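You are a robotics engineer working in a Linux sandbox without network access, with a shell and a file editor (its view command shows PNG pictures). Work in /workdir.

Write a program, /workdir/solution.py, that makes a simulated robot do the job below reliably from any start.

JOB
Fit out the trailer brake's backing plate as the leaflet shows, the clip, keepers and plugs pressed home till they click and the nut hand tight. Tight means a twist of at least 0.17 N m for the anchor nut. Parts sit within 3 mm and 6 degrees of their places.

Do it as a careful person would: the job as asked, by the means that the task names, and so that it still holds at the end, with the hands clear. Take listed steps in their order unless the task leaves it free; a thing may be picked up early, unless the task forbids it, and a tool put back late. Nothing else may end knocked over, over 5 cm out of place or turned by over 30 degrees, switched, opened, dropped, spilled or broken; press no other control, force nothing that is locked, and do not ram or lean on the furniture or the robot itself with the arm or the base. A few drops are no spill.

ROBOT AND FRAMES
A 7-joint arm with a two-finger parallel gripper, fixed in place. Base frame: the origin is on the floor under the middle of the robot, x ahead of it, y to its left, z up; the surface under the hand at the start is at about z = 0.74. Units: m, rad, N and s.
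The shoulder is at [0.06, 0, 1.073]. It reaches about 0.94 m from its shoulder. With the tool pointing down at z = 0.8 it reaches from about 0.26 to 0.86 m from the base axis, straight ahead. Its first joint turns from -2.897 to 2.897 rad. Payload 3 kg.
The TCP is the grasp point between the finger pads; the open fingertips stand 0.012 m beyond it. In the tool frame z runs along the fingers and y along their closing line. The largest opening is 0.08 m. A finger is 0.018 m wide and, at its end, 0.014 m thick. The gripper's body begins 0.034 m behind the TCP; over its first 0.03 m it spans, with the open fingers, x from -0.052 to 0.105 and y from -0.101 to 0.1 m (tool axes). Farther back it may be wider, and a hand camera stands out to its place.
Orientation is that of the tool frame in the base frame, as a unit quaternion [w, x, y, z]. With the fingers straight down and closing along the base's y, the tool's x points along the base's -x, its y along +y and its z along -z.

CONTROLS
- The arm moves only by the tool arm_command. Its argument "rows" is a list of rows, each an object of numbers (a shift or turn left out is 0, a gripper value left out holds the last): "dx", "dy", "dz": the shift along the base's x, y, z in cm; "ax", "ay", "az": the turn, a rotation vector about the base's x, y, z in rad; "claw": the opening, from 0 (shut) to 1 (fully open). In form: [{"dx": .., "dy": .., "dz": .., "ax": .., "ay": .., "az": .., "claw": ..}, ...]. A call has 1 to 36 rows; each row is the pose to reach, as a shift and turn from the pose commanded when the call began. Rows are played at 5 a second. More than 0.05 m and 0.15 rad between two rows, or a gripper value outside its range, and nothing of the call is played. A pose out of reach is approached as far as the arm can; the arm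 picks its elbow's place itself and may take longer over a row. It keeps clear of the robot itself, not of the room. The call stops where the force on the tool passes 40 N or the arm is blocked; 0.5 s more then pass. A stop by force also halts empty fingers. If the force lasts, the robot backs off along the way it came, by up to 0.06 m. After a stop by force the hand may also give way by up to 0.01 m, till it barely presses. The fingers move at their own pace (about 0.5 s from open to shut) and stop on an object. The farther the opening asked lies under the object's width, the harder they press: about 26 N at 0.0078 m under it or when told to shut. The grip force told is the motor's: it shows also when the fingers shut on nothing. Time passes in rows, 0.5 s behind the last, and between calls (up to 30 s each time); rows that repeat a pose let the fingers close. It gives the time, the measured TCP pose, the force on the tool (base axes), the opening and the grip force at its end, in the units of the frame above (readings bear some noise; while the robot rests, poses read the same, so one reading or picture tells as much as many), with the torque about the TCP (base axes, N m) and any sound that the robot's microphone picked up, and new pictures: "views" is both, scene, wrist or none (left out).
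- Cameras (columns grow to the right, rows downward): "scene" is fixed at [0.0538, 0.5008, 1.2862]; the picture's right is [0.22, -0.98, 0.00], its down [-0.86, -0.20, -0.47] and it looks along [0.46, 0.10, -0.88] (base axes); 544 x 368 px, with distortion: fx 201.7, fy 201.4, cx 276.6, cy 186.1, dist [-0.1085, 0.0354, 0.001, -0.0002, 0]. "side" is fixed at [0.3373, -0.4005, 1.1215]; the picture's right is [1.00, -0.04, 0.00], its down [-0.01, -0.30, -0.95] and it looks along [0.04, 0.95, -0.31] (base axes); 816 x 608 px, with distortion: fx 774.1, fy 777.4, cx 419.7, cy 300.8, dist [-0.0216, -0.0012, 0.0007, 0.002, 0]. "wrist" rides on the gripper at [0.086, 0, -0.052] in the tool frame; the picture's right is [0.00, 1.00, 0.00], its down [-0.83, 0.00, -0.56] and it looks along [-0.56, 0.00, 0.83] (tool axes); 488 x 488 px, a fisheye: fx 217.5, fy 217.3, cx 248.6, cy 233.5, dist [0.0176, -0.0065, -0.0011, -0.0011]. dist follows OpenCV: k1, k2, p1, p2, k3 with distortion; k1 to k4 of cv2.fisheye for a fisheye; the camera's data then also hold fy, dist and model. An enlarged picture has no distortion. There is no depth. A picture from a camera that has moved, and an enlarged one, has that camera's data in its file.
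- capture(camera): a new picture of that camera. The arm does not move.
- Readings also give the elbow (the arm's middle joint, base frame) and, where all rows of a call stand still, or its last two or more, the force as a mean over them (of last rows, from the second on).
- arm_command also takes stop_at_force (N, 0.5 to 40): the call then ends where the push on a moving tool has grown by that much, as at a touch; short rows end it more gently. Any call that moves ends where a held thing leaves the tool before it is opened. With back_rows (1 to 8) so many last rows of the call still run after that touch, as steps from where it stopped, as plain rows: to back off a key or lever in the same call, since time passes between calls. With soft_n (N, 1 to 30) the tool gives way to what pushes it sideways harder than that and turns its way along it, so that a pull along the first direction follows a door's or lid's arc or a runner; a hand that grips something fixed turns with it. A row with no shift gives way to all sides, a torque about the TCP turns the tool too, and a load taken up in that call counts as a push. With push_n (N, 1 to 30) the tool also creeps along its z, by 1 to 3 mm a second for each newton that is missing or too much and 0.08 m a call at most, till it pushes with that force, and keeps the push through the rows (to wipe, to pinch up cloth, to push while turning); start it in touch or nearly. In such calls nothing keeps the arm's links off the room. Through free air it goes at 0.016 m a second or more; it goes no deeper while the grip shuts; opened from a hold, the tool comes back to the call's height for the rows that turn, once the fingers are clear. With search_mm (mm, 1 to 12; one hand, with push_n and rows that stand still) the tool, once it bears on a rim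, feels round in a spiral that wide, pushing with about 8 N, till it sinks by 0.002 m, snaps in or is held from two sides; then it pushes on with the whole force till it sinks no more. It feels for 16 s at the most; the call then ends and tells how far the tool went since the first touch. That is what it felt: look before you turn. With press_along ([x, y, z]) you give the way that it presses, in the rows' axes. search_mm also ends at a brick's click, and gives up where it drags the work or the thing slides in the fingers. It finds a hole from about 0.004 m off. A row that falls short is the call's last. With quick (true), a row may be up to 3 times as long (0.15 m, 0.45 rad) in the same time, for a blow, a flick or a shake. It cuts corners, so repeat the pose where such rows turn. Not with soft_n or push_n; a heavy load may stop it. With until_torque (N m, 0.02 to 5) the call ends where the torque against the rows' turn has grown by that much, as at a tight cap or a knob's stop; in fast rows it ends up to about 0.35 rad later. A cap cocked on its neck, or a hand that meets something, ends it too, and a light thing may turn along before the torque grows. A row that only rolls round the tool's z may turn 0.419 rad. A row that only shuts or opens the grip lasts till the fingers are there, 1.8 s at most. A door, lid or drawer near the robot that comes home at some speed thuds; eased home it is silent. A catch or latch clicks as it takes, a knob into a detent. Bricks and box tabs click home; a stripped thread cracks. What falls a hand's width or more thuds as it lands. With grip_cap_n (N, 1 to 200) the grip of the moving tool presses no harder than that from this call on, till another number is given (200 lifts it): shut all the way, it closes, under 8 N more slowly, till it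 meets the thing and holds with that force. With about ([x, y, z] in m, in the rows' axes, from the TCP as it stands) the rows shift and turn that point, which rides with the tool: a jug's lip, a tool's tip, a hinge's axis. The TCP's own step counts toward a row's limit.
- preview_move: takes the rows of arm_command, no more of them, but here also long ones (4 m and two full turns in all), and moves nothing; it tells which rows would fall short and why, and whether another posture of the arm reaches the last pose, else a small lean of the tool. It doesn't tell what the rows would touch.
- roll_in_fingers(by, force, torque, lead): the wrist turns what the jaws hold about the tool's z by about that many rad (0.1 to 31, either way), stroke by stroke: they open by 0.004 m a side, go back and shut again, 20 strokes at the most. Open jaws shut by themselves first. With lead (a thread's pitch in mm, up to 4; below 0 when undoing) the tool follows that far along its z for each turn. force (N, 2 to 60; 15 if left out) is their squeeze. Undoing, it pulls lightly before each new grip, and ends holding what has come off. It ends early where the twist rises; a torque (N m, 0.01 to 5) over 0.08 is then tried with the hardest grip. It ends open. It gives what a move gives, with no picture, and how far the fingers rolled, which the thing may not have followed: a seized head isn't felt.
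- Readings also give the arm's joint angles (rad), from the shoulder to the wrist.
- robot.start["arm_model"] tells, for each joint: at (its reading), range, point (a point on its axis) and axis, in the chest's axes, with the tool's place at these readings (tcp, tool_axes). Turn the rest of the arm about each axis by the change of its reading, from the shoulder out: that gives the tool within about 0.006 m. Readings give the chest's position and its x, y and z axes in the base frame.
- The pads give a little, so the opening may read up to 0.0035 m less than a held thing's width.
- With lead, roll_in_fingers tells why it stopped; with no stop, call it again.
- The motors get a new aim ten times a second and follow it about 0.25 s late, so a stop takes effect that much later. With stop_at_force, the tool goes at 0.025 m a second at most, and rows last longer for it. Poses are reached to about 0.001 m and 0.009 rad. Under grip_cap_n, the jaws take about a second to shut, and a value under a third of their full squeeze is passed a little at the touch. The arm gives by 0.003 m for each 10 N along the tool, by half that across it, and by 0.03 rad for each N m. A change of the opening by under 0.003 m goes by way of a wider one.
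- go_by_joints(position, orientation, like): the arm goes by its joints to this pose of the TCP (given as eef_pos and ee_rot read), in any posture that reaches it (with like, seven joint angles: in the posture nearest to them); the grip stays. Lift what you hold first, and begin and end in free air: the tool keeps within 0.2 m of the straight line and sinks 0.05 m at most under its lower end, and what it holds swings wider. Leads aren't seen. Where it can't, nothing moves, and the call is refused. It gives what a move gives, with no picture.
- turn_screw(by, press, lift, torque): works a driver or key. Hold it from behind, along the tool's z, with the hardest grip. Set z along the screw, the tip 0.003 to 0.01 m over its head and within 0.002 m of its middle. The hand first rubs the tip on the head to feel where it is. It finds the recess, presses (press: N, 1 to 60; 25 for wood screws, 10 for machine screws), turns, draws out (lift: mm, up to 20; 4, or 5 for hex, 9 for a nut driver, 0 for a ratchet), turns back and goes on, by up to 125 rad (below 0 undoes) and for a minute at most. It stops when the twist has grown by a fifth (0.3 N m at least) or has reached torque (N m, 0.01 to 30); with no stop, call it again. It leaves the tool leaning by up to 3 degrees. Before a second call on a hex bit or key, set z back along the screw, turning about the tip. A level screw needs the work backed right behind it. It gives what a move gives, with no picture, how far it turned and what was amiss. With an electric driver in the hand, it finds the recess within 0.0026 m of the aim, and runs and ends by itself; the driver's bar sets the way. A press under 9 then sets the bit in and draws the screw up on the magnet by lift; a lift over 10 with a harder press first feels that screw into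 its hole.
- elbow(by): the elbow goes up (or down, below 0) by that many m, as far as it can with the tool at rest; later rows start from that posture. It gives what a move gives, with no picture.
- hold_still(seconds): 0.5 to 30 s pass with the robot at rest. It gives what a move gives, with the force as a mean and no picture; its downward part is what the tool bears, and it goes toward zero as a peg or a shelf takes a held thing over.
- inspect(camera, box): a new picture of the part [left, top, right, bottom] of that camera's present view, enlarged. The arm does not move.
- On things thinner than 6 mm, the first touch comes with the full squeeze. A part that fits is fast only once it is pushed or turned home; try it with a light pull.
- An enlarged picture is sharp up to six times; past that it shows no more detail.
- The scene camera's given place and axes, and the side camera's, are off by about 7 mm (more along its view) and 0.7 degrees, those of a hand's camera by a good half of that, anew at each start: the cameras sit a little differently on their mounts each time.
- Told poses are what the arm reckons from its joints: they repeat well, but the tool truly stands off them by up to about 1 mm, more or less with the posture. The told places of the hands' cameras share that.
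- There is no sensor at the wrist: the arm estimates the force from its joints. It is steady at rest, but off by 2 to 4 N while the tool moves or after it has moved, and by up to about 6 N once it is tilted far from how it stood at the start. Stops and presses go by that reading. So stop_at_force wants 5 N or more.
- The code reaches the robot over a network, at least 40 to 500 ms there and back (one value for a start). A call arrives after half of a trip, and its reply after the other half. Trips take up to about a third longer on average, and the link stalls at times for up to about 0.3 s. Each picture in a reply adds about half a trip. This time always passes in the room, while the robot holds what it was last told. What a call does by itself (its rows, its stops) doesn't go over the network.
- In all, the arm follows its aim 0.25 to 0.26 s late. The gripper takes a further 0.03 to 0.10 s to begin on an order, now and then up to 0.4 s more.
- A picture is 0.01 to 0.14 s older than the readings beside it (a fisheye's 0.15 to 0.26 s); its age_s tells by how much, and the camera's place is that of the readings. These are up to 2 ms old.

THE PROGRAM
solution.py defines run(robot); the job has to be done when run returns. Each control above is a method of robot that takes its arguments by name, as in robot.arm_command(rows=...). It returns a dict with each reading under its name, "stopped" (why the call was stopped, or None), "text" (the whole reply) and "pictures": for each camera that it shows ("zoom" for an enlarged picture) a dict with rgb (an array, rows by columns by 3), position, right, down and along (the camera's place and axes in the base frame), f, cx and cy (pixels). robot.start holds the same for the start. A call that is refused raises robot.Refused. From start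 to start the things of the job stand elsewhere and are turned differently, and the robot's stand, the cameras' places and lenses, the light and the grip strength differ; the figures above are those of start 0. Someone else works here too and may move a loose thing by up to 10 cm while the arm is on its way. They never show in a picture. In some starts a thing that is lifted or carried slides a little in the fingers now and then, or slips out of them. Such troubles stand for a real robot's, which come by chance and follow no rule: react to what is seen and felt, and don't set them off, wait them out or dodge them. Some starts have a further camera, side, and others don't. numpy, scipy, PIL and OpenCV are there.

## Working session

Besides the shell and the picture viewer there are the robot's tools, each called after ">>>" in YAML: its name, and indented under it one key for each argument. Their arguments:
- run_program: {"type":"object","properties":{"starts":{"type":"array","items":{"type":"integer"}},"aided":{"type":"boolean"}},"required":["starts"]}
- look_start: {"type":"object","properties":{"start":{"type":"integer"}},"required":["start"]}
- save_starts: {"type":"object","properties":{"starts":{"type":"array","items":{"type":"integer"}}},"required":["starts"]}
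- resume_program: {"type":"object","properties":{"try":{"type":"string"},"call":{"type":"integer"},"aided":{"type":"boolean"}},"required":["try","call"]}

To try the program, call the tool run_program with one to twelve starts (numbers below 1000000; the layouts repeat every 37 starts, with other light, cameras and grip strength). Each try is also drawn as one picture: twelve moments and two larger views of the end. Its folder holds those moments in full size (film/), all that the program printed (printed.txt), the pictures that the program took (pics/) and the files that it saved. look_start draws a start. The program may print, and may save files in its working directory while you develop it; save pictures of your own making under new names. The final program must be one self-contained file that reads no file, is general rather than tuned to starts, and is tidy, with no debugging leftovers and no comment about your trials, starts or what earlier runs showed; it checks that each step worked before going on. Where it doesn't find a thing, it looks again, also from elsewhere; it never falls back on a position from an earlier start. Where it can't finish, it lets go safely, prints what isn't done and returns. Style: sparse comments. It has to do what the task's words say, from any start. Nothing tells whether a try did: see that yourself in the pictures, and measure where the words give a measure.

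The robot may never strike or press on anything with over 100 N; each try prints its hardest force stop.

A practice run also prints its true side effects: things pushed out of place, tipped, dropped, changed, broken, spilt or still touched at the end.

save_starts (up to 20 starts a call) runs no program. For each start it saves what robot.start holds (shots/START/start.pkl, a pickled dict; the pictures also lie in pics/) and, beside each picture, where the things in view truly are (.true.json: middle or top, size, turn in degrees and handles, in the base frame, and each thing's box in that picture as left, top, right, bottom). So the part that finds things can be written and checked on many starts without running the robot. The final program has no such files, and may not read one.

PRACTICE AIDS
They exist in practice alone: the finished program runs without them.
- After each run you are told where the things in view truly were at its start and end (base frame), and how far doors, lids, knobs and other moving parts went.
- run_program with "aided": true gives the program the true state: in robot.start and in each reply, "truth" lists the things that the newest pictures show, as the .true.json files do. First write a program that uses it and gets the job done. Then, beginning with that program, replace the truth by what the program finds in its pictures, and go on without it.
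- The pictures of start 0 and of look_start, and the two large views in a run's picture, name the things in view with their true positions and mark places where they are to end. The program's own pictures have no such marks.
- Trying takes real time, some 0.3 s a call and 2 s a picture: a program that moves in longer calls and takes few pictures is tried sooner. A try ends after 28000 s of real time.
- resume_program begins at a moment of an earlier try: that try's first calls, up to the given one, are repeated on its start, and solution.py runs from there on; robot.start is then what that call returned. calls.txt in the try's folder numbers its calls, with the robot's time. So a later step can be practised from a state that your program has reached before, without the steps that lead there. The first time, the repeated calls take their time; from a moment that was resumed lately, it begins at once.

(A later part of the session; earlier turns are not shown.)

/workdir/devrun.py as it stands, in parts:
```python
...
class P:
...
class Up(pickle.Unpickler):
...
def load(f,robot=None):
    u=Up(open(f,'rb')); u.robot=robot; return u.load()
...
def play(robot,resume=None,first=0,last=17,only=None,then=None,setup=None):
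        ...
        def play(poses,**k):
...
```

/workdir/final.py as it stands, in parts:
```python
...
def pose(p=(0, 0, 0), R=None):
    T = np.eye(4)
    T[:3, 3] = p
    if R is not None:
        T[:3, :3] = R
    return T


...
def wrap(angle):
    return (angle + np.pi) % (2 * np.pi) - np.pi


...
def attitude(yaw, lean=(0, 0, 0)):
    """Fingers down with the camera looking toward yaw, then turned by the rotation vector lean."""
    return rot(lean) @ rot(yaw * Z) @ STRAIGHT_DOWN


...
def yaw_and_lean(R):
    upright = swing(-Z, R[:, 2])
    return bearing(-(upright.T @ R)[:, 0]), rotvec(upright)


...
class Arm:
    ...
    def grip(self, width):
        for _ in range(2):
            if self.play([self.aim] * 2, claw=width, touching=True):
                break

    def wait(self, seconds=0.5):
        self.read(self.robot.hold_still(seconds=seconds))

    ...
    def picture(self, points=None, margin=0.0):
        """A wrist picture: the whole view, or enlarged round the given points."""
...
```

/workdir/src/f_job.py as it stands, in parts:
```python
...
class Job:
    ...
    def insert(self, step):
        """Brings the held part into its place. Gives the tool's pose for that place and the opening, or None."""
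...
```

>>> run_program:
  starts: [76,77,78,79]

```text
start 76: the program ran to its end; ended at 492 s after 221 calls; force stops 0; side effects: none; picture: runs/026_start76/film.png
truly, at the start (base frame, m): curved magnet lever middle [0.471, 0.473, 0.782], turned -45.0 degrees; short green spring middle [0.286, 0.408, 0.755], turned -43.0 degrees; round brake magnet middle [0.279, 0.603, 0.756], turned 73.0 degrees; brown lined brake shoe middle [0.384, 0.541, 0.769], turned -45.0 degrees; grey lined brake shoe middle [0.796, 0.115, 0.769], turned -45.0 degrees; star wheel adjuster middle [0.916, -0.036, 0.754], turned -138.0 degrees; spring seat middle [0.766, 0.267, 0.76], turned -45.0 degrees; red hold down spring middle [0.674, 0.039, 0.76], turned 52.0 degrees; spring seat middle [0.799, 0.233, 0.76], turned -45.0 degrees; red hold down spring middle [0.68, 0.145, 0.76], turned -43.0 degrees; wide anchor washer middle [0.601, 0.099, 0.759], turned -45.0 degrees; white magnet clip middle [0.332, 0.372, 0.756], turned 180.0 degrees; gold spring keeper middle [0.729, 0.378, 0.746], turned 35.0 degrees; rubber blanking plug middle [0.649, -0.044, 0.749], turned 21.0 degrees; gold spring keeper middle [0.718, 0.216, 0.754], turned 120.0 degrees; rubber blanking plug middle [0.748, -0.076, 0.758], turned -135.0 degrees
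truly, at the end (base frame, m): curved magnet lever middle [0.471, 0.473, 0.782], turned -45.0 degrees; short green spring middle [0.286, 0.408, 0.755], turned -43.0 degrees; round brake magnet middle [0.279, 0.603, 0.756], turned 73.0 degrees; brown lined brake shoe middle [0.384, 0.541, 0.769], turned -45.0 degrees; grey lined brake shoe middle [0.796, 0.115, 0.769], turned -45.0 degrees; star wheel adjuster middle [0.916, -0.036, 0.754], turned -138.0 degrees; spring seat middle [0.766, 0.267, 0.76], turned -45.0 degrees; red hold down spring middle [0.674, 0.039, 0.76], turned 52.0 degrees; spring seat middle [0.799, 0.233, 0.76], turned -45.0 degrees; red hold down spring middle [0.68, 0.145, 0.76], turned -43.0 degrees; wide anchor washer middle [0.642, 0.379, 0.785], turned -30.0 degrees; white magnet clip middle [0.332, 0.372, 0.756], turned 180.0 degrees; gold spring keeper middle [0.729, 0.378, 0.746], turned 35.0 degrees; rubber blanking plug middle [0.649, -0.044, 0.749], turned 21.0 degrees; gold spring keeper middle [0.718, 0.216, 0.754], turned 120.0 degrees; rubber blanking plug middle [0.748, -0.076, 0.758], turned -135.0 degrees
e "/workdir/devrun.py", line 77, in play
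    save(job,last); log('done'); job.withdraw()
    ~~~~^^^^^^^^^^
  File "/workdir/devrun.py", line 56, in save
    with open(f'state/{k:02d}.pkl','wb') as f: Pk(f).dump(dict(n=P.n,plate=b.plate,leaflet=b.leaflet,parts=b.parts,lever=job.lever,arm={a:v for a,v in vars(job.arm).items() if a!='robot'}))
                                               ~~~~~~~~~~^^^^^^^^^^^^^^^^^^^^^^^^^^^^^^^^^^^^^^^^^^^^^^^^^^^^^^^^^^^^^^^^^^^^^^^^^^^^^^^^^^^^^^^^^^^^^^^^^^^^^^^^^^^^^^^^^^^^^^^^^^^^^^^^^^^^
AttributeError: Can't get local object 'screw_down.<locals>.read'

start 77: the program ran to its end; ended at 418 s after 175 calls; force stops 0; side effects: none; picture: runs/026_start77/film.png
truly, at the start (base frame, m): curved magnet lever middle [0.4, 0.473, 0.782], turned -45.0 degrees; short green spring middle [0.471, 0.54, 0.755], turned 43.0 degrees; round brake magnet middle [0.24, 0.331, 0.759], turned -152.0 degrees; brown lined brake shoe middle [0.251, 0.615, 0.766], turned -128.0 degrees; grey lined brake shoe middle [0.725, 0.115, 0.769], turned -45.0 degrees; star wheel adjuster middle [0.624, -0.046, 0.763], turned -160.0 degrees; spring seat middle [0.695, 0.267, 0.76], turned -45.0 degrees; red hold down spring middle [0.549, 0.009, 0.76], turned -133.0 degrees; spring seat middle [0.728, 0.233, 0.76], turned -45.0 degrees; red hold down spring middle [0.576, 0.486, 0.751], turned -63.0 degrees; wide anchor washer middle [0.53, 0.099, 0.759], turned -45.0 degrees; white magnet clip middle [0.169, 0.354, 0.747], turned -20.0 degrees; gold spring keeper middle [0.473, 0.083, 0.754], turned -147.0 degrees; rubber blanking plug middle [0.684, 0.363, 0.749], turned -175.0 degrees; gold spring keeper middle [0.778, 0.004, 0.746], turned 173.0 degrees; rubber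 blanking plug middle [0.383, 0.12, 0.749], turned -13.0 degrees
truly, at the end (base frame, m): curved magnet lever middle [0.4, 0.473, 0.782], turned -45.0 degrees; short green spring middle [0.471, 0.54, 0.755], turned 43.0 degrees; round brake magnet middle [0.24, 0.331, 0.759], turned -152.0 degrees; brown lined brake shoe middle [0.251, 0.615, 0.766], turned -128.0 degrees; grey lined brake shoe middle [0.725, 0.115, 0.769], turned -45.0 degrees; star wheel adjuster middle [0.619, -0.032, 0.763], turned -160.0 degrees; spring seat middle [0.695, 0.267, 0.76], turned -45.0 degrees; red hold down spring middle [0.549, 0.009, 0.76], turned -133.0 degrees; spring seat middle [0.728, 0.233, 0.76], turned -45.0 degrees; red hold down spring middle [0.576, 0.486, 0.751], turned -63.0 degrees; wide anchor washer middle [0.571, 0.38, 0.785], turned -10.0 degrees; white magnet clip middle [0.169, 0.354, 0.747], turned -20.0 degrees; gold spring keeper middle [0.473, 0.083, 0.754], turned -147.0 degrees; rubber blanking plug middle [0.684, 0.363, 0.749], turned -175.0 degrees; gold spring keeper middle [0.778, 0.004, 0.746], turned 173.0 degrees; rubber blanking plug middle [0.383, 0.12, 0.749], turned -13.0 degrees
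e "/workdir/devrun.py", line 77, in play
    save(job,last); log('done'); job.withdraw()
    ~~~~^^^^^^^^^^
  File "/workdir/devrun.py", line 56, in save
    with open(f'state/{k:02d}.pkl','wb') as f: Pk(f).dump(dict(n=P.n,plate=b.plate,leaflet=b.leaflet,parts=b.parts,lever=job.lever,arm={a:v for a,v in vars(job.arm).items() if a!='robot'}))
                                               ~~~~~~~~~~^^^^^^^^^^^^^^^^^^^^^^^^^^^^^^^^^^^^^^^^^^^^^^^^^^^^^^^^^^^^^^^^^^^^^^^^^^^^^^^^^^^^^^^^^^^^^^^^^^^^^^^^^^^^^^^^^^^^^^^^^^^^^^^^^^^^
AttributeError: Can't get local object 'screw_down.<locals>.read'

start 78: the program ran to its end; ended at 560 s after 228 calls; force stops 0; side effects: none; picture: runs/026_start78/film.png
truly, at the start (base frame, m): curved magnet lever middle [0.435, 0.367, 0.782], turned -45.0 degrees; short green spring middle [0.417, 0.051, 0.751], turned -131.0 degrees; round brake magnet middle [0.247, 0.288, 0.759], turned -30.0 degrees; brown lined brake shoe middle [0.344, 0.518, 0.769], turned -76.0 degrees; grey lined brake shoe middle [0.76, 0.009, 0.769], turned -45.0 degrees; star wheel adjuster middle [0.688, -0.189, 0.763], turned 10.0 degrees; spring seat middle [0.73, 0.161, 0.76], turned -45.0 degrees; red hold down spring middle [0.488, -0.047, 0.751], turned 131.0 degrees; spring seat middle [0.764, 0.127, 0.76], turned -45.0 degrees; red hold down spring middle [0.391, 0.098, 0.76], turned -25.0 degrees; wide anchor washer middle [0.566, -0.007, 0.759], turned -45.0 degrees; white magnet clip middle [0.363, 0.144, 0.756], turned 126.0 degrees; gold spring keeper middle [0.627, 0.061, 0.754], turned -72.0 degrees; rubber blanking plug middle [0.484, 0.023, 0.758], turned -117.0 degrees; gold spring keeper middle [0.853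, -0.015, 0.754], turned 97.0 degrees; rubber blanking plug middle [0.548, -0.103, 0.751], turned -46.0 degrees
truly, at the end (base frame, m): curved magnet lever middle [0.435, 0.367, 0.782], turned -45.0 degrees; short green spring middle [0.417, 0.051, 0.751], turned -131.0 degrees; round brake magnet middle [0.247, 0.288, 0.759], turned -30.0 degrees; brown lined brake shoe middle [0.344, 0.518, 0.769], turned -76.0 degrees; grey lined brake shoe middle [0.76, 0.009, 0.769], turned -45.0 degrees; star wheel adjuster middle [0.686, -0.174, 0.763], turned 9.0 degrees; spring seat middle [0.73, 0.161, 0.76], turned -45.0 degrees; red hold down spring middle [0.488, -0.047, 0.751], turned 131.0 degrees; spring seat middle [0.764, 0.127, 0.76], turned -45.0 degrees; red hold down spring middle [0.391, 0.098, 0.76], turned -25.0 degrees; wide anchor washer middle [0.606, 0.274, 0.785], turned -26.0 degrees; white magnet clip middle [0.363, 0.144, 0.756], turned 126.0 degrees; gold spring keeper middle [0.627, 0.061, 0.754], turned -72.0 degrees; rubber blanking plug middle [0.484, 0.023, 0.758], turned -117.0 degrees; gold spring keeper middle [0.853, -0.015, 0.754], turned 96.0 degrees; rubber blanking plug middle [0.548, -0.103, 0.751], turned -46.0 degrees
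Traceback (most recent call last):
  File "/workdir/devrun.py", line 75, in play
    job.fit(step)
    ~~~~~~~^^^^^^
  File "/workdir/src/f_job.py", line 623, in fit
    if self.attempt(step, part, views):
       ~~~~~~~~~~~~^^^^^^^^^^^^^^^^^^^
  File "/workdir/src/f_job.py", line 613, in attempt
    raise Stuck("the nut did not come tight")
sol.Stuck: the nut did not come tight

start 79: the program ran to its end; ended at 676 s after 226 calls; force stops 0; side effects: none; picture: runs/026_start79/film.png
truly, at the start (base frame, m): curved magnet lever middle [0.506, 0.297, 0.782], turned -45.0 degrees; short green spring middle [0.316, 0.387, 0.755], turned -42.0 degrees; round brake magnet middle [0.302, 0.227, 0.759], turned -81.0 degrees; brown lined brake shoe middle [0.419, 0.365, 0.769], turned -45.0 degrees; grey lined brake shoe middle [0.831, -0.062, 0.769], turned -45.0 degrees; star wheel adjuster middle [0.657, -0.196, 0.754], turned -35.0 degrees; spring seat middle [0.801, 0.09, 0.76], turned -45.0 degrees; red hold down spring middle [0.61, -0.146, 0.751], turned 102.0 degrees; spring seat middle [0.834, 0.057, 0.76], turned -45.0 degrees; red hold down spring middle [0.756, -0.211, 0.76], turned 105.0 degrees; wide anchor washer middle [0.636, -0.078, 0.759], turned -45.0 degrees; white magnet clip middle [0.357, 0.149, 0.756], turned 121.0 degrees; gold spring keeper middle [0.532, -0.05, 0.754], turned -23.0 degrees; rubber blanking plug middle [0.798, 0.03, 0.759], turned 6.0 degrees; gold spring keeper middle [0.464, 0.035, 0.754], turned -107.0 degrees; rubber blanking plug middle [0.897, -0.137, 0.758], turned -161.0 degrees
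truly, at the end (base frame, m): curved magnet lever middle [0.506, 0.297, 0.782], turned -45.0 degrees; short green spring middle [0.316, 0.387, 0.755], turned -42.0 degrees; round brake magnet middle [0.302, 0.227, 0.759], turned -81.0 degrees; brown lined brake shoe middle [0.419, 0.365, 0.769], turned -45.0 degrees; grey lined brake shoe middle [0.831, -0.062, 0.769], turned -45.0 degrees; star wheel adjuster middle [0.657, -0.196, 0.754], turned -35.0 degrees; spring seat middle [0.801, 0.09, 0.76], turned -45.0 degrees; red hold down spring middle [0.61, -0.146, 0.751], turned 102.0 degrees; spring seat middle [0.834, 0.057, 0.76], turned -45.0 degrees; red hold down spring middle [0.756, -0.211, 0.76], turned 105.0 degrees; wide anchor washer middle [0.677, 0.203, 0.785], turned -16.0 degrees; white magnet clip middle [0.357, 0.149, 0.756], turned 121.0 degrees; gold spring keeper middle [0.532, -0.05, 0.754], turned -23.0 degrees; rubber blanking plug middle [0.797, 0.03, 0.759], turned 6.0 degrees; gold spring keeper middle [0.464, 0.035, 0.754], turned -107.0 degrees; rubber blanking plug middle [0.897, -0.137, 0.758], turned -161.0 degrees
Traceback (most recent call last):
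  File "/workdir/devrun.py", line 75, in play
    job.fit(step)
    ~~~~~~~^^^^^^
  File "/workdir/src/f_job.py", line 623, in fit
    if self.attempt(step, part, views):
       ~~~~~~~~~~~~^^^^^^^^^^^^^^^^^^^
  File "/workdir/src/f_job.py", line 613, in attempt
    raise Stuck("the nut did not come tight")
sol.Stuck: the nut did not come tight
```

```bash
cd /workdir && for s in 76 77 78 79; do echo "== $s"; grep -A70 "range" runs/026_start$s/log.txt | cut -c1-215 | sed 's/tq open.back.shut.end/tq/; s/stopped in row/row/'| head -48; done
```

```text
== 76
  87   152 range [-3.64774, 2.07694] off axis [0.0 -0.2 16.1]
  92   156 stroke 0 turned 0.14 total 0.14 z 8.40 tq 0.10 0.08 0.02 0.12 opening 21.20 21.20 36.10 F [-0.5 0.1 1.2] [-0.5 0.2 0.6] roll -1.44 row 4: the torque grew by the amount asked;
  95   161   at rest 0.13 open 0.17
 100   172 stroke 1 turned 2.09 total 2.23 z 7.98 tq 0.19 0.17 0.22 0.02 opening 21.20 21.20 35.80 F [-0.5 -0.1 0.3] [0.2 0.2 0.7] roll 0.46 None
 104   190 stroke 2 turned 1.68 total 3.91 z 8.18 tq 0.05 -0.09 -0.09 0.12 opening 21.20 21.20 36.20 F [-2.5 -0.6 0.4] [-1.1 -0.6 0.6] roll 0.08 row 27: the torque grew by the amount as
 107   194   at rest 0.14 open 0.07
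 112   208 stroke 3 turned 2.09 total 6.01 z 7.30 tq 0.10 0.11 0.13 0.04 opening 21.20 21.20 35.40 F [-0.3 -1.7 0.0] [-0.4 -0.2 -0.1] roll 0.09 None
 116   223 stroke 4 turned 2.09 total 8.10 z 6.50 tq 0.12 0.04 0.11 0.13 opening 21.20 21.20 36.50 F [1.1 -1.1 0.2] [3.3 -0.5 0.2] roll 0.09 None
 120   238 stroke 5 turned 2.09 total 10.19 z 6.10 tq 0.07 0.11 0.15 0.15 opening 21.20 21.20 35.80 F [-0.5 -0.7 0.2] [0.1 -1.7 1.1] roll 0.09 None
 125   253 stroke 6 turned 2.10 total 12.28 z 5.69 tq 0.10 0.12 0.20 0.03 opening 21.20 21.20 36.60 F [0.4 0.1 -0.2] [0.4 -0.6 -1.6] roll 0.09 None
 129   268 stroke 7 turned 1.46 total 13.74 z 5.79 tq 0.29 0.04 -0.10 0.08 opening 21.20 21.20 36.00 F [-1.9 -2.8 1.7] [-0.7 0.1 1.3] roll -0.48 row 24: the torque grew by the amount as
 132   273   at rest 0.09 open 0.06
 137   285 stroke 8 turned 2.10 total 15.84 z 4.71 tq 0.03 0.22 0.15 0.03 opening 21.20 21.20 35.50 F [-1.3 -0.8 1.0] [-0.6 -0.3 0.0] roll 0.48 None
 141   298 stroke 9 turned 1.15 total 16.99 z 5.01 tq -0.05 0.03 0.03 0.33 opening 21.20 21.20 36.00 F [0.3 0.2 0.4] [0.6 -1.8 0.5] roll -0.39 row 19: the torque grew by the amount aske
 144   302   at rest 0.34 open 0.34
 149   314 stroke 10 turned 2.09 total 19.09 z 4.33 tq 0.35 0.16 0.14 0.12 opening 21.20 21.20 35.80 F [0.5 -0.4 0.2] [-2.9 -0.3 2.3] roll 0.57 None
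 153   328 stroke 11 turned 2.09 total 21.18 z 4.13 tq 0.10 0.13 0.20 0.15 opening 21.20 21.20 36.10 F [-2.2 -1.2 0.1] [-0.2 -1.0 3.2] roll 0.56 None
 158   343 stroke 12 turned 2.09 total 23.27 z 2.95 tq 0.11 0.18 0.09 0.08 opening 21.20 21.20 35.60 F [-1.7 -0.2 0.5] [-0.7 -1.1 1.3] roll 0.56 None
 162   358 stroke 13 turned 2.09 total 25.36 z 3.05 tq 0.06 0.01 0.07 0.30 opening 21.20 21.20 35.90 F [-0.6 -0.5 -0.1] [-0.4 0.1 -0.4] roll 0.56 None
 166   369 stroke 14 turned 0.65 total 26.00 z 2.15 tq 0.23 0.03 0.00 -0.03 opening 21.20 21.20 36.10 F [-0.3 -1.0 1.1] [0.0 -0.2 -0.8] roll -0.75 row 12: the torque grew by the amount 
 169   374   at rest 0.01 open -0.02
 174   386 stroke 15 turned 2.09 total 28.10 z 1.87 tq 0.01 0.20 0.12 0.21 opening 21.20 21.20 35.80 F [-0.8 -1.3 0.9] [-1.1 -0.9 0.4] roll 0.20 None
 178   400 stroke 16 turned 2.09 total 30.19 z 2.07 tq 0.09 0.19 0.18 0.14 opening 21.20 21.20 36.50 F [-0.2 -1.1 1.0] [-1.4 -2.0 1.6] roll 0.20 None
 182   415 stroke 17 turned 2.09 total 32.28 z 1.47 tq 0.20 0.03 0.15 0.13 opening 21.20 21.20 36.40 F [1.7 -0.4 1.7] [4.4 0.2 1.1] roll 0.20 None
 187   431 stroke 18 turned 1.98 total 34.26 z 0.96 tq 0.08 0.04 -0.08 0.21 opening 21.20 21.20 36.00 F [-3.3 -2.3 2.0] [1.2 0.2 1.8] roll 0.10 row 32: the torque grew by the amount ask
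 190   435   at rest 0.20 open 0.17
 195   452 stroke 19 turned 2.10 total 36.36 z 0.13 tq 0.14 0.10 0.06 0.09 opening 21.20 21.20 35.50 F [-0.2 -1.1 1.1] [-0.3 -0.7 1.7] roll 0.10 None
 199   465 stroke 20 turned 1.38 total 37.73 z 0.73 tq -0.01 0.10 0.07 -0.07 opening 21.20 21.20 35.80 F [-1.7 -2.6 0.1] [-0.4 -1.0 0.2] roll -0.56 row 23: the torque grew by the amount
 202   470   at rest -0.15 open -0.08
 207   476 stroke 21 turned 0.10 total 37.84 z 0.25 tq -0.11 -0.08 -0.01 0.11 opening 21.20 21.20 35.60 F [-2.8 -2.7 0.4] [0.9 0.0 0.0] roll -1.39 row 3: the torque grew by the amount a
 210   480   at rest 0.05 open 0.04
 215   485 stroke 22 turned 0.10 total 37.94 z 0.16 tq 0.02 0.04 0.11 -0.18 opening 21.20 21.20 35.60 F [-0.8 -2.1 0.0] [1.1 -1.0 0.2] roll -1.29 row 3: the torque grew by the amount as
 218   489   at rest 0.01 open 0.02
 221   492 check 0.24 0.74 [-0.0 0.7 0.7 0.9 0.2 -10.9]
 221   492 Traceback (most recent call last):
  File "/workdir/devrun.py", line 77, in play
    save(job,last); log('done'); job.withdraw()
    ~~~~^^^^^^^^^^
  File "/workdir/devrun.py", line 56, in save
    with open(f'state/{k:02d}.pkl','wb') as f: Pk(f).dump(dict(n=P.n,plate=b.plate,leaflet=b.leaflet,parts=b.parts,lever=job.lever,arm={a:v for a,v in vars(job.arm).items() if a!='robot'}))
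                                               ~~~~~~~~~~^^^^^^^^^^^^^^^^^^^^^^^^^^^^^^^^^^^^^^^^^^^^^^^^^^^^^^^^^^^^^^^^^^^^^^^^^^^^^^^^^^^^^^^^^^^^^^^^^^^^^^^^^^^^^^^^^^^^^^^^^^^^^^^^^^^^
AttributeError: Can't get local object 'screw_down.<locals>.read'

== 77
  73   122 range [-3.64774, 2.07694] off axis [-0.0 -0.6 17.5]
  78   135 stroke 0 turned 2.09 total 2.09 z 8.83 tq 0.19 0.06 -0.01 0.18 opening 21.60 21.60 27.50 F [-0.4 -1.7 -2.7] [-0.7 -1.5 -1.7] roll 0.15 None
  82   149 stroke 1 turned 2.09 total 4.18 z 9.23 tq 0.19 0.02 0.03 0.11 opening 21.60 21.60 28.20 F [-1.5 -3.5 -2.3] [-2.7 -5.2 -0.5] roll 0.14 None
  86   165 stroke 2 turned 2.09 total 6.28 z 8.53 tq 0.11 -0.13 -0.11 0.09 opening 21.60 21.60 28.30 F [-0.8 -3.4 -1.6] [0.1 -0.4 -4.0] roll 0.15 None
  90   179 stroke 3 turned 2.09 total 8.37 z 8.23 tq 0.12 0.05 0.03 -0.03 opening 21.60 21.60 27.90 F [-2.5 -2.6 -1.9] [-1.2 -0.6 -2.4] roll 0.16 None
  94   194 stroke 4 turned 2.10 total 10.47 z 7.53 tq -0.05 0.23 0.16 -0.04 opening 21.60 21.60 28.40 F [-0.5 -2.4 -2.0] [-0.6 -2.3 -1.7] roll 0.15 None
  98   208 stroke 5 turned 2.09 total 12.56 z 7.03 tq -0.01 0.13 0.17 -0.02 opening 21.60 21.60 28.10 F [-1.7 -2.1 -1.8] [-1.4 -1.1 -1.7] roll 0.15 None
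 103   223 stroke 6 turned 2.09 total 14.65 z 6.39 tq 0.07 -0.03 -0.02 0.01 opening 21.60 21.60 27.90 F [-0.9 -1.7 -0.8] [-0.4 -1.2 -0.8] roll 0.14 None
 107   237 stroke 7 turned 2.09 total 16.74 z 5.89 tq 0.03 0.18 0.17 0.11 opening 21.60 21.60 28.10 F [-1.1 -3.0 -2.7] [0.6 -1.3 -1.4] roll 0.15 None
 111   252 stroke 8 turned 2.09 total 18.83 z 5.49 tq 0.08 -0.03 0.00 -0.01 opening 21.60 21.60 27.10 F [-0.6 -0.6 -0.8] [-0.8 -0.9 -1.8] roll 0.15 None
 115   268 stroke 9 turned 2.09 total 20.92 z 4.89 tq 0.02 0.01 -0.03 -0.04 opening 21.60 21.60 27.30 F [-1.6 -2.9 -2.3] [-0.1 -1.8 -0.7] roll 0.14 None
 119   282 stroke 10 turned 2.09 total 23.01 z 4.39 tq -0.04 0.08 0.02 -0.02 opening 21.60 21.60 27.70 F [-0.8 -0.7 -1.8] [-1.0 -2.2 -1.3] roll 0.15 None
 123   297 stroke 11 turned 2.09 total 25.10 z 3.69 tq -0.02 -0.02 -0.01 -0.06 opening 21.60 21.60 28.20 F [-0.1 -0.9 -2.5] [0.3 -1.2 -1.6] roll 0.14 None
 128   311 stroke 12 turned 2.09 total 27.19 z 2.99 tq -0.06 0.12 0.12 -0.05 opening 21.60 21.60 27.70 F [-1.4 -1.5 -1.9] [-0.9 -0.5 -2.1] roll 0.15 None
 132   326 stroke 13 turned 2.10 total 29.29 z 2.79 tq -0.05 0.09 0.05 0.10 opening 21.60 21.60 28.70 F [-1.9 -1.7 -1.2] [-0.9 0.0 -1.0] roll 0.16 None
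 136   340 stroke 14 turned 2.09 total 31.38 z 2.69 tq 0.08 0.01 0.01 -0.09 opening 21.60 21.60 27.50 F [0.1 -2.3 -2.4] [1.4 -2.9 -1.3] roll 0.15 None
 140   354 stroke 15 turned 2.09 total 33.48 z 1.79 tq -0.20 0.20 0.18 0.06 opening 21.60 21.60 28.40 F [-1.3 -1.8 -2.0] [-2.0 -1.8 -1.2] roll 0.15 None
 144   369 stroke 16 turned 2.10 total 35.57 z 1.29 tq 0.01 -0.03 -0.06 0.15 opening 21.60 21.60 28.60 F [1.1 -0.9 -1.6] [3.3 -1.4 -2.5] roll 0.14 None
 148   383 stroke 17 turned 2.09 total 37.66 z 0.89 tq 0.02 0.07 0.06 0.20 opening 21.60 21.60 28.40 F [-1.7 -2.4 -1.0] [2.1 -1.9 -1.7] roll 0.15 None
 153   392 stroke 18 turned 0.27 total 37.93 z 0.30 tq 0.18 0.03 0.01 0.00 opening 21.60 21.60 28.30 F [0.7 -0.5 -2.5] [-3.9 -2.5 -1.3] roll -1.44 row 5: the torque grew by the amount a
 156   397   at rest -0.04 open 0.08
 161   402 stroke 19 turned 0.12 total 38.05 z 0.18 tq 0.06 0.09 0.12 -0.08 opening 21.60 21.60 28.20 F [0.8 -0.1 -3.1] [1.1 0.1 -2.6] roll -1.34 row 3: the torque grew by the amount as
 164   406   at rest 0.04 open -0.02
 169   411 stroke 20 turned 0.01 total 38.06 z 0.12 tq -0.04 -0.02 0.03 -0.32 opening 21.60 21.60 28.30 F [2.2 -0.1 -2.7] [-1.6 -3.9 -0.8] roll -1.33 row 2: the torque grew by the amoun
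 172   415   at rest -0.17 open -0.01
 175   418 check 0.25 0.74 [-0.1 0.6 0.7 1.0 0.3 -5.2]
 175   418 Traceback (most recent call last):
  File "/workdir/devrun.py", line 77, in play
    save(job,last); log('done'); job.withdraw()
    ~~~~^^^^^^^^^^
  File "/workdir/devrun.py", line 56, in save
    with open(f'state/{k:02d}.pkl','wb') as f: Pk(f).dump(dict(n=P.n,plate=b.plate,leaflet=b.leaflet,parts=b.parts,lever=job.lever,arm={a:v for a,v in vars(job.arm).items() if a!='robot'}))
                                               ~~~~~~~~~~^^^^^^^^^^^^^^^^^^^^^^^^^^^^^^^^^^^^^^^^^^^^^^^^^^^^^^^^^^^^^^^^^^^^^^^^^^^^^^^^^^^^^^^^^^^^^^^^^^^^^^^^^^^^^^^^^^^^^^^^^^^^^^^^^^^^
AttributeError: Can't get local object 'screw_down.<locals>.read'

== 78
  73   119 range [-3.64774, 2.07694] off axis [0.0 0.2 16.0]
  78   131 stroke 0 turned 2.09 total 2.09 z 8.13 tq 0.15 0.10 0.16 -0.10 opening 21.60 21.60 17.40 F [0.1 -1.1 1.5] [1.7 2.7 2.4] roll -0.15 None
  82   147 stroke 1 turned 2.09 total 4.18 z 7.63 tq 0.01 -0.07 -0.08 0.01 opening 21.60 21.60 16.80 F [-1.5 0.2 -0.3] [1.9 2.0 0.1] roll -0.17 None
  86   162 stroke 2 turned 2.09 total 6.27 z 6.93 tq -0.07 -0.08 -0.01 0.06 opening 21.60 21.60 17.50 F [-1.1 0.6 0.9] [1.2 2.0 1.2] roll -0.17 None
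  90   177 stroke 3 turned 2.09 total 8.36 z 6.43 tq -0.09 0.09 0.03 0.00 opening 21.60 21.60 17.60 F [0.5 0.1 0.9] [0.6 -1.2 0.5] roll -0.16 None
  94   192 stroke 4 turned 2.09 total 10.45 z 6.23 tq -0.03 0.00 -0.12 -0.14 opening 21.60 21.60 17.60 F [-1.3 0.0 -0.1] [0.6 -1.3 1.5] roll -0.15 None
  98   208 stroke 5 turned 2.09 total 12.54 z 4.93 tq -0.08 -0.01 0.05 -0.03 opening 21.60 21.60 17.00 F [0.4 -0.9 -0.3] [-0.4 -0.8 1.6] roll -0.16 None
 103   223 stroke 6 turned 2.09 total 14.64 z 5.03 tq -0.01 0.12 -0.01 -0.01 opening 21.60 21.60 17.40 F [0.4 0.1 0.4] [2.2 -1.4 1.6] roll -0.15 None
 107   239 stroke 7 turned 2.10 total 16.73 z 4.43 tq 0.02 -0.04 -0.07 0.02 opening 21.60 21.60 17.90 F [-0.5 -0.7 -0.5] [4.9 -0.3 0.8] roll -0.16 None
 111   255 stroke 8 turned 2.09 total 18.82 z 3.83 tq 0.02 0.10 0.10 -0.12 opening 21.60 21.60 17.70 F [0.2 0.7 0.2] [4.0 0.4 0.7] roll -0.15 None
 115   271 stroke 9 turned 2.09 total 20.92 z 3.53 tq -0.05 -0.07 -0.04 -0.05 opening 21.60 21.60 17.80 F [-0.6 -1.2 0.1] [3.0 -1.6 0.6] roll -0.15 None
 119   286 stroke 10 turned 2.10 total 23.01 z 3.13 tq -0.07 -0.10 -0.05 -0.05 opening 21.60 21.60 16.70 F [0.0 0.6 1.0] [2.8 -2.2 0.2] roll -0.15 None
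 123   302 stroke 11 turned 2.10 total 25.11 z 2.63 tq -0.07 -0.01 -0.12 0.00 opening 21.60 21.60 17.90 F [1.4 -0.9 -0.1] [2.2 -2.0 1.2] roll -0.14 None
 128   317 stroke 12 turned 2.09 total 27.20 z 1.97 tq -0.03 0.06 -0.09 0.13 opening 21.60 21.60 17.40 F [0.4 -0.4 1.1] [3.6 -1.7 0.8] roll -0.15 None
 132   332 stroke 13 turned 2.09 total 29.30 z 0.87 tq -0.10 -0.07 -0.06 0.10 opening 21.60 21.60 16.60 F [1.1 -1.1 1.2] [5.2 -0.1 1.2] roll -0.15 None
 136   348 stroke 14 turned 2.10 total 31.40 z 1.17 tq 0.09 -0.05 -0.02 -0.05 opening 21.60 21.60 17.20 F [1.3 0.4 0.9] [2.5 -2.2 0.9] roll -0.14 None
 140   364 stroke 15 turned 2.10 total 33.49 z 0.07 tq 0.05 0.07 0.06 0.00 opening 21.60 21.60 17.50 F [0.6 -1.5 0.0] [3.0 -1.5 0.8] roll -0.14 None
 144   379 stroke 16 turned 2.10 total 35.59 z -0.73 tq 0.09 0.08 -0.09 0.02 opening 21.80 21.80 17.70 F [-0.6 -2.6 1.3] [4.0 0.5 0.5] roll -0.14 None
 148   395 stroke 17 turned 2.09 total 37.68 z -0.73 tq -0.04 0.01 -0.10 0.03 opening 21.60 21.60 17.70 F [0.7 -0.5 0.3] [2.2 -0.9 0.9] roll -0.13 None
 153   405 stroke 18 turned 0.28 total 37.96 z 0.07 tq -0.02 -0.05 -0.02 0.22 opening 21.60 22.10 18.90 F [-0.9 -2.5 1.3] [-1.1 -1.4 0.7] roll -1.71 row 6: the torque grew by the amount
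 156   410   at rest 0.03 open 0.13
 161   424 stroke 19 turned 2.09 total 40.05 z 0.48 tq 0.10 0.03 0.20 -0.11 opening 22.10 21.60 20.30 F [0.2 -0.2 0.5] [3.4 -1.9 0.4] roll 0.13 None
 165   433 stroke 20 turned 0.03 total 40.08 z 0.68 tq -0.10 0.02 -0.14 0.23 opening 21.60 21.80 17.40 F [-2.4 -4.9 2.7] [0.9 -2.1 0.1] roll -1.67 row 3: the torque grew by the amount a
 168   437   at rest 0.01 open -0.04
 173   443 stroke 21 turned 0.11 total 40.19 z 0.68 tq -0.01 0.05 0.24 0.01 opening 21.60 22.80 21.80 F [-0.1 -2.7 1.7] [0.9 -0.6 0.1] roll -1.58 row 3: the torque grew by the amount as
 176   447   at rest 0.17 open -0.06
 181   457 stroke 22 turned 0.96 total 41.15 z 0.56 tq -0.07 -0.05 0.15 0.19 opening 22.80 21.60 20.30 F [1.0 -0.8 0.5] [1.1 -1.3 1.5] roll -0.74 row 17: the torque grew by the amount a
 184   461   at rest 0.28 open 0.02
 189   476 stroke 23 turned 2.09 total 43.25 z 0.24 tq 0.04 -0.01 0.34 0.07 opening 21.60 21.60 20.30 F [1.0 -0.6 0.6] [4.2 -2.2 0.3] roll 0.18 None
 194   485 stroke 24 turned 0.04 total 43.29 z 0.58 tq -0.08 -0.02 -0.11 0.13 opening 21.60 21.80 18.10 F [1.2 -0.2 0.3] [1.6 -0.2 0.5] roll -1.61 row 3: the torque grew by the amount a
 197   489   at rest 0.11 open 0.02
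 202   495 stroke 25 turned 0.03 total 43.32 z 0.57 tq 0.03 0.01 0.25 0.18 opening 21.60 22.10 21.00 F [1.0 -0.5 0.6] [0.5 -1.0 2.4] roll -1.58 row 3: the torque grew by the amount aske
 205   499   at rest 0.16 open 0.00
 210   512 stroke 26 turned 2.09 total 45.41 z 0.17 tq -0.02 0.04 0.36 0.32 opening 22.10 21.80 20.80 F [0.7 -0.2 1.0] [3.9 -2.1 0.9] roll 0.24 None
 214   521 stroke 27 turned 0.00 total 45.41 z -0.03 tq -0.01 -0.02 0.04 0.19 opening 21.80 22.10 18.80 F [-0.1 -1.6 3.1] [1.3 0.1 1.3] roll -1.56 row 2: the torque grew by the amount a
 217   525   at rest 0.20 open -0.07
 222   539 stroke 28 turned 2.08 total 47.49 z 1.70 tq -0.07 -0.08 0.15 0.46 opening 21.80 21.60 20.10 F [1.7 0.0 0.8] [1.5 -2.8 1.9] roll 0.26 None
 226   556 stroke 29 turned 2.08 total 49.58 z 0.80 tq 0.03 0.09 0.22 0.15 opening 21.60 21.60 19.10 F [-0.3 -2.1 2.9] [0.5 -1.2 0.3] roll 0.26 None
 228   560 Traceback (most recent call last):
  File "/workdir/devrun.py", line 75, in play
    job.fit(step)
    ~~~~~~~^^^^^^
  File "/workdir/src/f_job.py", line 623, in fit
    if self.attempt(step, part, views):
       ~~~~~~~~~~~~^^^^^^^^^^^^^^^^^^^
  File "/workdir/src/f_job.py", line 613, in attempt
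    raise Stuck("the nut did not come tight")
sol.Stuck: the nut did not come tight
== 79
  87   179 range [-3.64774, 2.07694] off axis [-0.0 -0.2 16.6]
  92   194 stroke 0 turned 2.09 total 2.09 z 8.69 tq 0.10 0.12 0.07 -0.03 opening 21.60 21.60 16.80 F [1.2 -0.1 2.9] [2.1 0.4 1.8] roll -0.08 None
  96   210 stroke 1 turned 2.09 total 4.18 z 7.59 tq -0.05 -0.03 -0.04 0.00 opening 21.60 21.60 17.40 F [0.4 1.0 1.1] [1.8 -0.5 1.2] roll -0.07 None
 100   226 stroke 2 turned 2.09 total 6.27 z 7.59 tq 0.01 -0.05 -0.08 -0.02 opening 21.60 21.60 17.70 F [0.6 0.3 1.1] [2.1 0.9 2.2] roll -0.09 None
 104   242 stroke 3 turned 2.09 total 8.37 z 6.89 tq -0.01 -0.04 -0.01 0.07 opening 21.60 21.60 17.20 F [0.3 0.4 0.9] [-1.3 -0.6 2.5] roll -0.09 None
 108   258 stroke 4 turned 2.09 total 10.46 z 6.09 tq -0.03 -0.03 0.03 -0.08 opening 21.60 21.60 17.90 F [0.8 -0.4 1.5] [1.2 0.2 1.8] roll -0.09 None
 112   274 stroke 5 turned 2.09 total 12.55 z 5.69 tq -0.07 0.02 0.01 -0.02 opening 21.60 21.60 17.30 F [0.7 0.2 0.6] [-0.2 -0.2 1.7] roll -0.08 None
 117   290 stroke 6 turned 2.09 total 14.64 z 5.72 tq 0.02 0.02 0.02 0.11 opening 21.60 21.60 18.30 F [1.1 0.6 1.5] [0.5 0.9 3.4] roll -0.08 None
 121   307 stroke 7 turned 2.09 total 16.73 z 4.42 tq 0.01 0.02 0.01 0.04 opening 21.60 21.60 18.10 F [2.4 0.2 1.5] [1.4 0.6 0.3] roll -0.09 None
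 125   323 stroke 8 turned 2.09 total 18.82 z 4.02 tq 0.05 0.06 0.06 0.05 opening 21.60 21.60 17.80 F [0.5 -1.0 0.9] [1.7 0.1 1.6] roll -0.08 None
 129   339 stroke 9 turned 2.09 total 20.91 z 3.52 tq 0.07 -0.02 -0.03 0.06 opening 21.60 21.60 18.00 F [0.9 0.0 2.8] [1.1 0.0 1.3] roll -0.08 None
 133   355 stroke 10 turned 2.09 total 23.01 z 3.22 tq 0.06 -0.01 -0.03 0.01 opening 21.60 21.60 17.80 F [0.7 -0.4 1.6] [2.6 0.4 0.6] roll -0.07 None
 137   371 stroke 11 turned 2.09 total 25.10 z 2.42 tq 0.00 -0.08 -0.10 0.00 opening 21.60 21.60 18.00 F [2.0 -1.6 1.6] [0.9 -0.5 1.7] roll -0.08 None
 142   387 stroke 12 turned 2.09 total 27.19 z 2.32 tq -0.02 -0.06 -0.03 0.07 opening 21.60 21.60 17.70 F [0.6 -0.4 0.9] [2.0 0.5 1.9] roll -0.08 None
 146   403 stroke 13 turned 2.09 total 29.28 z 2.02 tq 0.04 0.10 0.07 0.06 opening 21.60 21.60 17.80 F [2.0 2.0 0.7] [3.6 1.5 0.4] roll -0.08 None
 150   420 stroke 14 turned 2.09 total 31.37 z 1.52 tq 0.10 -0.02 0.03 0.04 opening 21.60 21.60 17.90 F [-1.0 -1.1 3.1] [0.7 0.3 1.2] roll -0.09 None
 154   436 stroke 15 turned 2.09 total 33.46 z 1.32 tq 0.07 0.11 0.13 -0.13 opening 21.60 21.60 18.00 F [1.7 1.1 1.3] [1.9 1.4 2.6] roll -0.08 None
 158   452 stroke 16 turned 2.09 total 35.56 z 0.52 tq -0.05 -0.05 -0.03 0.12 opening 21.60 21.60 17.50 F [-0.9 -0.2 1.4] [4.7 0.4 0.4] roll -0.07 None
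 162   468 stroke 17 turned 2.09 total 37.65 z 0.12 tq 0.02 -0.01 0.04 0.04 opening 21.60 21.60 18.10 F [2.2 0.5 1.2] [4.0 0.4 0.7] roll -0.09 None
 167   484 stroke 18 turned 1.41 total 39.06 z 0.59 tq 0.06 0.00 -0.03 0.18 opening 21.60 22.40 17.90 F [1.8 1.0 0.7] [1.4 0.7 0.0] roll -0.69 row 24: the torque grew by the amount aske
 170   489   at rest 0.16 open 0.06
 175   504 stroke 19 turned 2.08 total 41.15 z 0.80 tq 0.04 -0.08 0.19 0.22 opening 22.40 22.10 16.50 F [-1.4 -1.7 2.3] [0.9 -0.6 1.2] roll 0.23 None
 179   522 stroke 20 turned 2.09 total 43.23 z 1.00 tq 0.06 -0.07 0.10 0.36 opening 22.10 21.90 17.60 F [1.5 0.4 1.4] [2.4 0.7 0.3] roll 0.22 None
 183   538 stroke 21 turned 2.09 total 45.32 z 0.40 tq 0.02 0.01 0.30 0.17 opening 21.90 21.60 17.40 F [-0.8 -0.9 1.8] [0.3 -0.1 1.4] roll 0.22 None
 187   556 stroke 22 turned 2.09 total 47.40 z 0.40 tq -0.02 -0.05 0.16 0.09 opening 21.60 21.60 15.60 F [1.4 -0.3 1.4] [1.2 0.3 0.2] roll 0.23 None
 191   574 stroke 23 turned 2.09 total 49.49 z 0.70 tq -0.07 -0.01 -0.05 -0.14 opening 21.60 21.60 15.30 F [2.2 0.8 0.9] [1.2 -1.0 1.4] roll 0.24 None
 196   585 stroke 24 turned 0.05 total 49.54 z 0.56 tq -0.04 0.08 0.05 0.20 opening 21.60 21.90 16.10 F [-0.2 0.3 2.9] [1.3 -0.5 2.1] roll -1.54 row 3: the torque grew by the amount ask
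 199   590   at rest 0.23 open 0.04
 204   603 stroke 25 turned 2.08 total 51.62 z 0.87 tq 0.05 0.04 0.18 0.32 opening 21.90 21.60 18.00 F [1.0 0.4 0.9] [4.6 0.9 1.3] roll 0.28 None
 208   619 stroke 26 turned 2.09 total 53.71 z 0.77 tq 0.03 0.08 0.22 0.27 opening 21.60 21.60 17.90 F [1.3 0.6 0.5] [0.8 0.7 0.9] roll 0.29 None
 212   637 stroke 27 turned 2.09 total 55.80 z 0.67 tq 0.06 -0.10 0.17 0.18 opening 21.60 21.60 16.30 F [-0.5 -0.1 1.5] [1.1 -0.1 1.4] roll 0.29 None
 216   652 stroke 28 turned 1.09 total 56.89 z 0.17 tq -0.04 0.08 0.06 0.20 opening 21.60 21.90 18.30 F [1.3 -0.7 2.5] [1.2 0.2 0.1] roll -0.58 row 19: the torque grew by the amount ask
 219   657   at rest 0.24 open 0.03
 224   672 stroke 29 turned 2.08 total 58.98 z 0.50 tq 0.05 0.06 0.27 0.35 opening 21.90 21.90 17.80 F [0.8 1.3 2.2] [1.0 -0.2 1.8] roll 0.34 None
 226   675 Traceback (most recent call last):
  File "/workdir/devrun.py", line 75, in play
    job.fit(step)
    ~~~~~~~^^^^^^
  File "/workdir/src/f_job.py", line 623, in fit
    if self.attempt(step, part, views):
       ~~~~~~~~~~~~^^^^^^^^^^^^^^^^^^^
  File "/workdir/src/f_job.py", line 613, in attempt
    raise Stuck("the nut did not come tight")
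sol.Stuck: the nut did not come tight
```

```bash
cd /workdir
cat > solution.py <<'EOF'
import sys; sys.path.insert(0,'/workdir')
import devrun
from devrun import *
def run(robot):
    robot=P(robot)
    robot.start=dict(pickle.load(open('/workdir/shots/0/start.pkl','rb')),**{k:v for k,v in robot.start.items() if k!='pictures'})
    arm=Arm(robot); tq=[None]; read0=arm.read; arm.claw=arm.opening
    def read(r): read0(r); tq[0]=r['wrist_torque'][2]
    arm.read=read
    STROKE=2*np.pi/3; LEAD=1.5*MM; wide=32*MM
    yaw=yaw_and_lean(arm.at[:3,:3])[0]+np.pi/3*np.round((arm.roll-np.mean(arm.roll_range)+STROKE/2)/(np.pi/3))
    p=arm.at[:3,3].copy(); total=0
    def at(a): return pose(p,attitude(yaw-a))
    def rest():
        out=[]
        for _ in range(3): arm.wait(0.5); out.append(tq[0])
        return np.round(out,2).tolist()
    for n in range(10):
        arm.grip(wide); arm.go(at(0),rest=1); arm.grip(0); op=arm.opening
        arm.play([at(a) for a in np.linspace(0,STROKE,34)[1:]]+[at(STROKE)],until_torque=0.4)
        turned=wrap(yaw-yaw_and_lean(arm.at[:3,:3])[0]); total+=turned
        print('stroke',n,round(turned,2),round(total,2),op,arm.opening,arm.squeeze,tq[0],str(arm.stopped)[:50])
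        if arm.stopped:
            print(' rest',rest())
            for extra in (0.03,0.06,0.09):
                arm.go(at(turned+extra),turn=0.015,rest=1); print(' extra',extra,'got',round(wrap(yaw-yaw_and_lean(arm.at[:3,:3])[0])-turned,3),arm.opening,arm.squeeze,rest(),arm.force)
            arm.grip(wide); print(' open',rest())
            yaw-=turned-np.pi/3*np.round(turned/(np.pi/3))
            if turned<0.3: break
    arm.picture()
    arm.go(at(0),rest=1); arm.grip(0); print('shut',arm.opening,rest())
    for a in (0.05,0.1,0.15,0.2,0.3,0.4,0.5):
        arm.go(at(a),turn=0.03,rest=1); print('forced',a,round(wrap(yaw-yaw_and_lean(arm.at[:3,:3])[0]),3),arm.opening,arm.squeeze,rest(),arm.force,arm.stopped)
    arm.grip(wide); print(' open',rest())
    arm.picture()
EOF
```

```text
(no output)
```

>>> resume_program:
  try: "023_start76"
  call: 442

```text
start 76: the program ran to its end; ended at 978 s after 97 calls; force stops 0; side effects: none; picture: runs/027_start76/film.png
truly, at the start (base frame, m): curved magnet lever middle [0.471, 0.473, 0.782], turned -45.0 degrees; short green spring middle [0.286, 0.408, 0.755], turned -43.0 degrees; round brake magnet middle [0.279, 0.603, 0.756], turned 73.0 degrees; brown lined brake shoe middle [0.384, 0.541, 0.769], turned -45.0 degrees; grey lined brake shoe middle [0.796, 0.115, 0.769], turned -45.0 degrees; star wheel adjuster middle [0.916, -0.036, 0.754], turned -138.0 degrees; spring seat middle [0.766, 0.267, 0.76], turned -45.0 degrees; red hold down spring middle [0.674, 0.039, 0.76], turned 52.0 degrees; spring seat middle [0.799, 0.233, 0.76], turned -45.0 degrees; red hold down spring middle [0.68, 0.145, 0.76], turned -43.0 degrees; wide anchor washer middle [0.601, 0.099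, 0.759], turned -45.0 degrees; white magnet clip middle [0.332, 0.372, 0.756], turned 180.0 degrees; gold spring keeper middle [0.729, 0.378, 0.746], turned 35.0 degrees; rubber blanking plug middle [0.649, -0.044, 0.749], turned 21.0 degrees; gold spring keeper middle [0.718, 0.216, 0.754], turned 120.0 degrees; rubber blanking plug middle [0.748, -0.076, 0.758], turned -135.0 degrees
truly, at the end (base frame, m): curved magnet lever middle [0.547, 0.326, 0.786], turned -46.0 degrees; round brake magnet middle [0.526, 0.265, 0.791], turned 10.0 degrees; brown lined brake shoe middle [0.522, 0.361, 0.781], turned -45.0 degrees; grey lined brake shoe middle [0.623, 0.259, 0.781], turned -44.0 degrees; star wheel adjuster middle [0.496, 0.235, 0.779], turned 135.0 degrees; spring seat middle [0.5, 0.377, 0.786], turned -39.0 degrees; red hold down spring middle [0.499, 0.377, 0.8], turned 126.0 degrees; spring seat middle [0.639, 0.238, 0.786], turned -120.0 degrees; red hold down spring middle [0.639, 0.237, 0.8], turned -37.0 degrees; wide anchor washer middle [0.642, 0.379, 0.785], turned 39.0 degrees; white magnet clip middle [0.526, 0.265, 0.809], turned 145.0 degrees; gold spring keeper middle [0.499, 0.378, 0.817], turned 80.0 degrees; rubber blanking plug middle [0.63, 0.297, 0.771], turned -4.0 degrees; gold spring keeper middle [0.639, 0.238, 0.817], turned 126.0 degrees; rubber blanking plug middle [0.6, 0.254, 0.771], turned -50.0 degrees; anchor nut middle [0.641, 0.38, 0.793], turned -151.0 degrees
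stroke 0 2.1 2.1 0.0216 0.0216 36.1 0.05 None
stroke 1 2.09 4.19 0.0216 0.0216 35.7 0.12 None
stroke 2 2.09 6.28 0.0212 0.0212 36.1 0.14 None
stroke 3 1.46 7.74 0.0212 0.0212 35.8 -0.06 stopped in row 24: the torque grew by the amount a
 rest [0.12, 0.16, 0.22]
 extra 0.03 got 0.02 0.0212 36.1 [0.3, 0.18, 0.07] [-2.8 -2.9  0.4]
 extra 0.06 got 0.05 0.0212 36.3 [-0.07, -0.19, -0.04] [ 0.2 -3.1  0.5]
 extra 0.09 got 0.072 0.0212 35.8 [0.34, 0.11, 0.24] [ 1.3 -0.8  1.3]
 open [0.24, 0.21, 0.28]
stroke 4 0.17 7.91 0.0216 0.0212 36.2 -0.13 stopped in row 4: the torque grew by the amount as
 rest [0.01, 0.17, 0.24]
 extra 0.03 got 0.011 0.0212 36.4 [0.31, 0.24, 0.21] [-1.1 -2.   1.4]
 extra 0.06 got 0.043 0.0212 36.3 [0.17, 0.02, -0.08] [1.6 0.2 1.2]
 extra 0.09 got 0.068 0.0212 35.8 [0.12, 0.39, 0.29] [-0.7 -2.1  1.3]
 open [0.19, 0.15, 0.14]
shut 0.0216 [-0.28, -0.26, -0.43]
forced 0.05 0.039 0.0212 35.7 [0.16, 0.09, 0.15] [1.6 0.7 1.4] None
forced 0.1 0.087 0.0212 35.7 [0.35, 0.28, 0.37] [-0.1 -2.3  1.4] None
forced 0.15 0.133 0.0216 35.9 [0.42, 0.51, 0.46] [ 0.4 -1.7  1.7] None
forced 0.2 0.18 0.0216 36.3 [0.41, 0.57, 0.25] [ 0.3 -1.9  1. ] None
forced 0.3 0.283 0.022 36.1 [0.46, 0.56, 0.33] [-0.1 -1.5  1.2] None
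forced 0.4 0.386 0.0232 36.5 [0.44, 0.35, 0.33] [ 0.1 -1.5  1. ] None
forced 0.5 0.492 0.024 35.7 [0.34, 0.13, 0.24] [ 0.4 -0.8  0.8] None
 open [-0.04, -0.01, -0.06]
```

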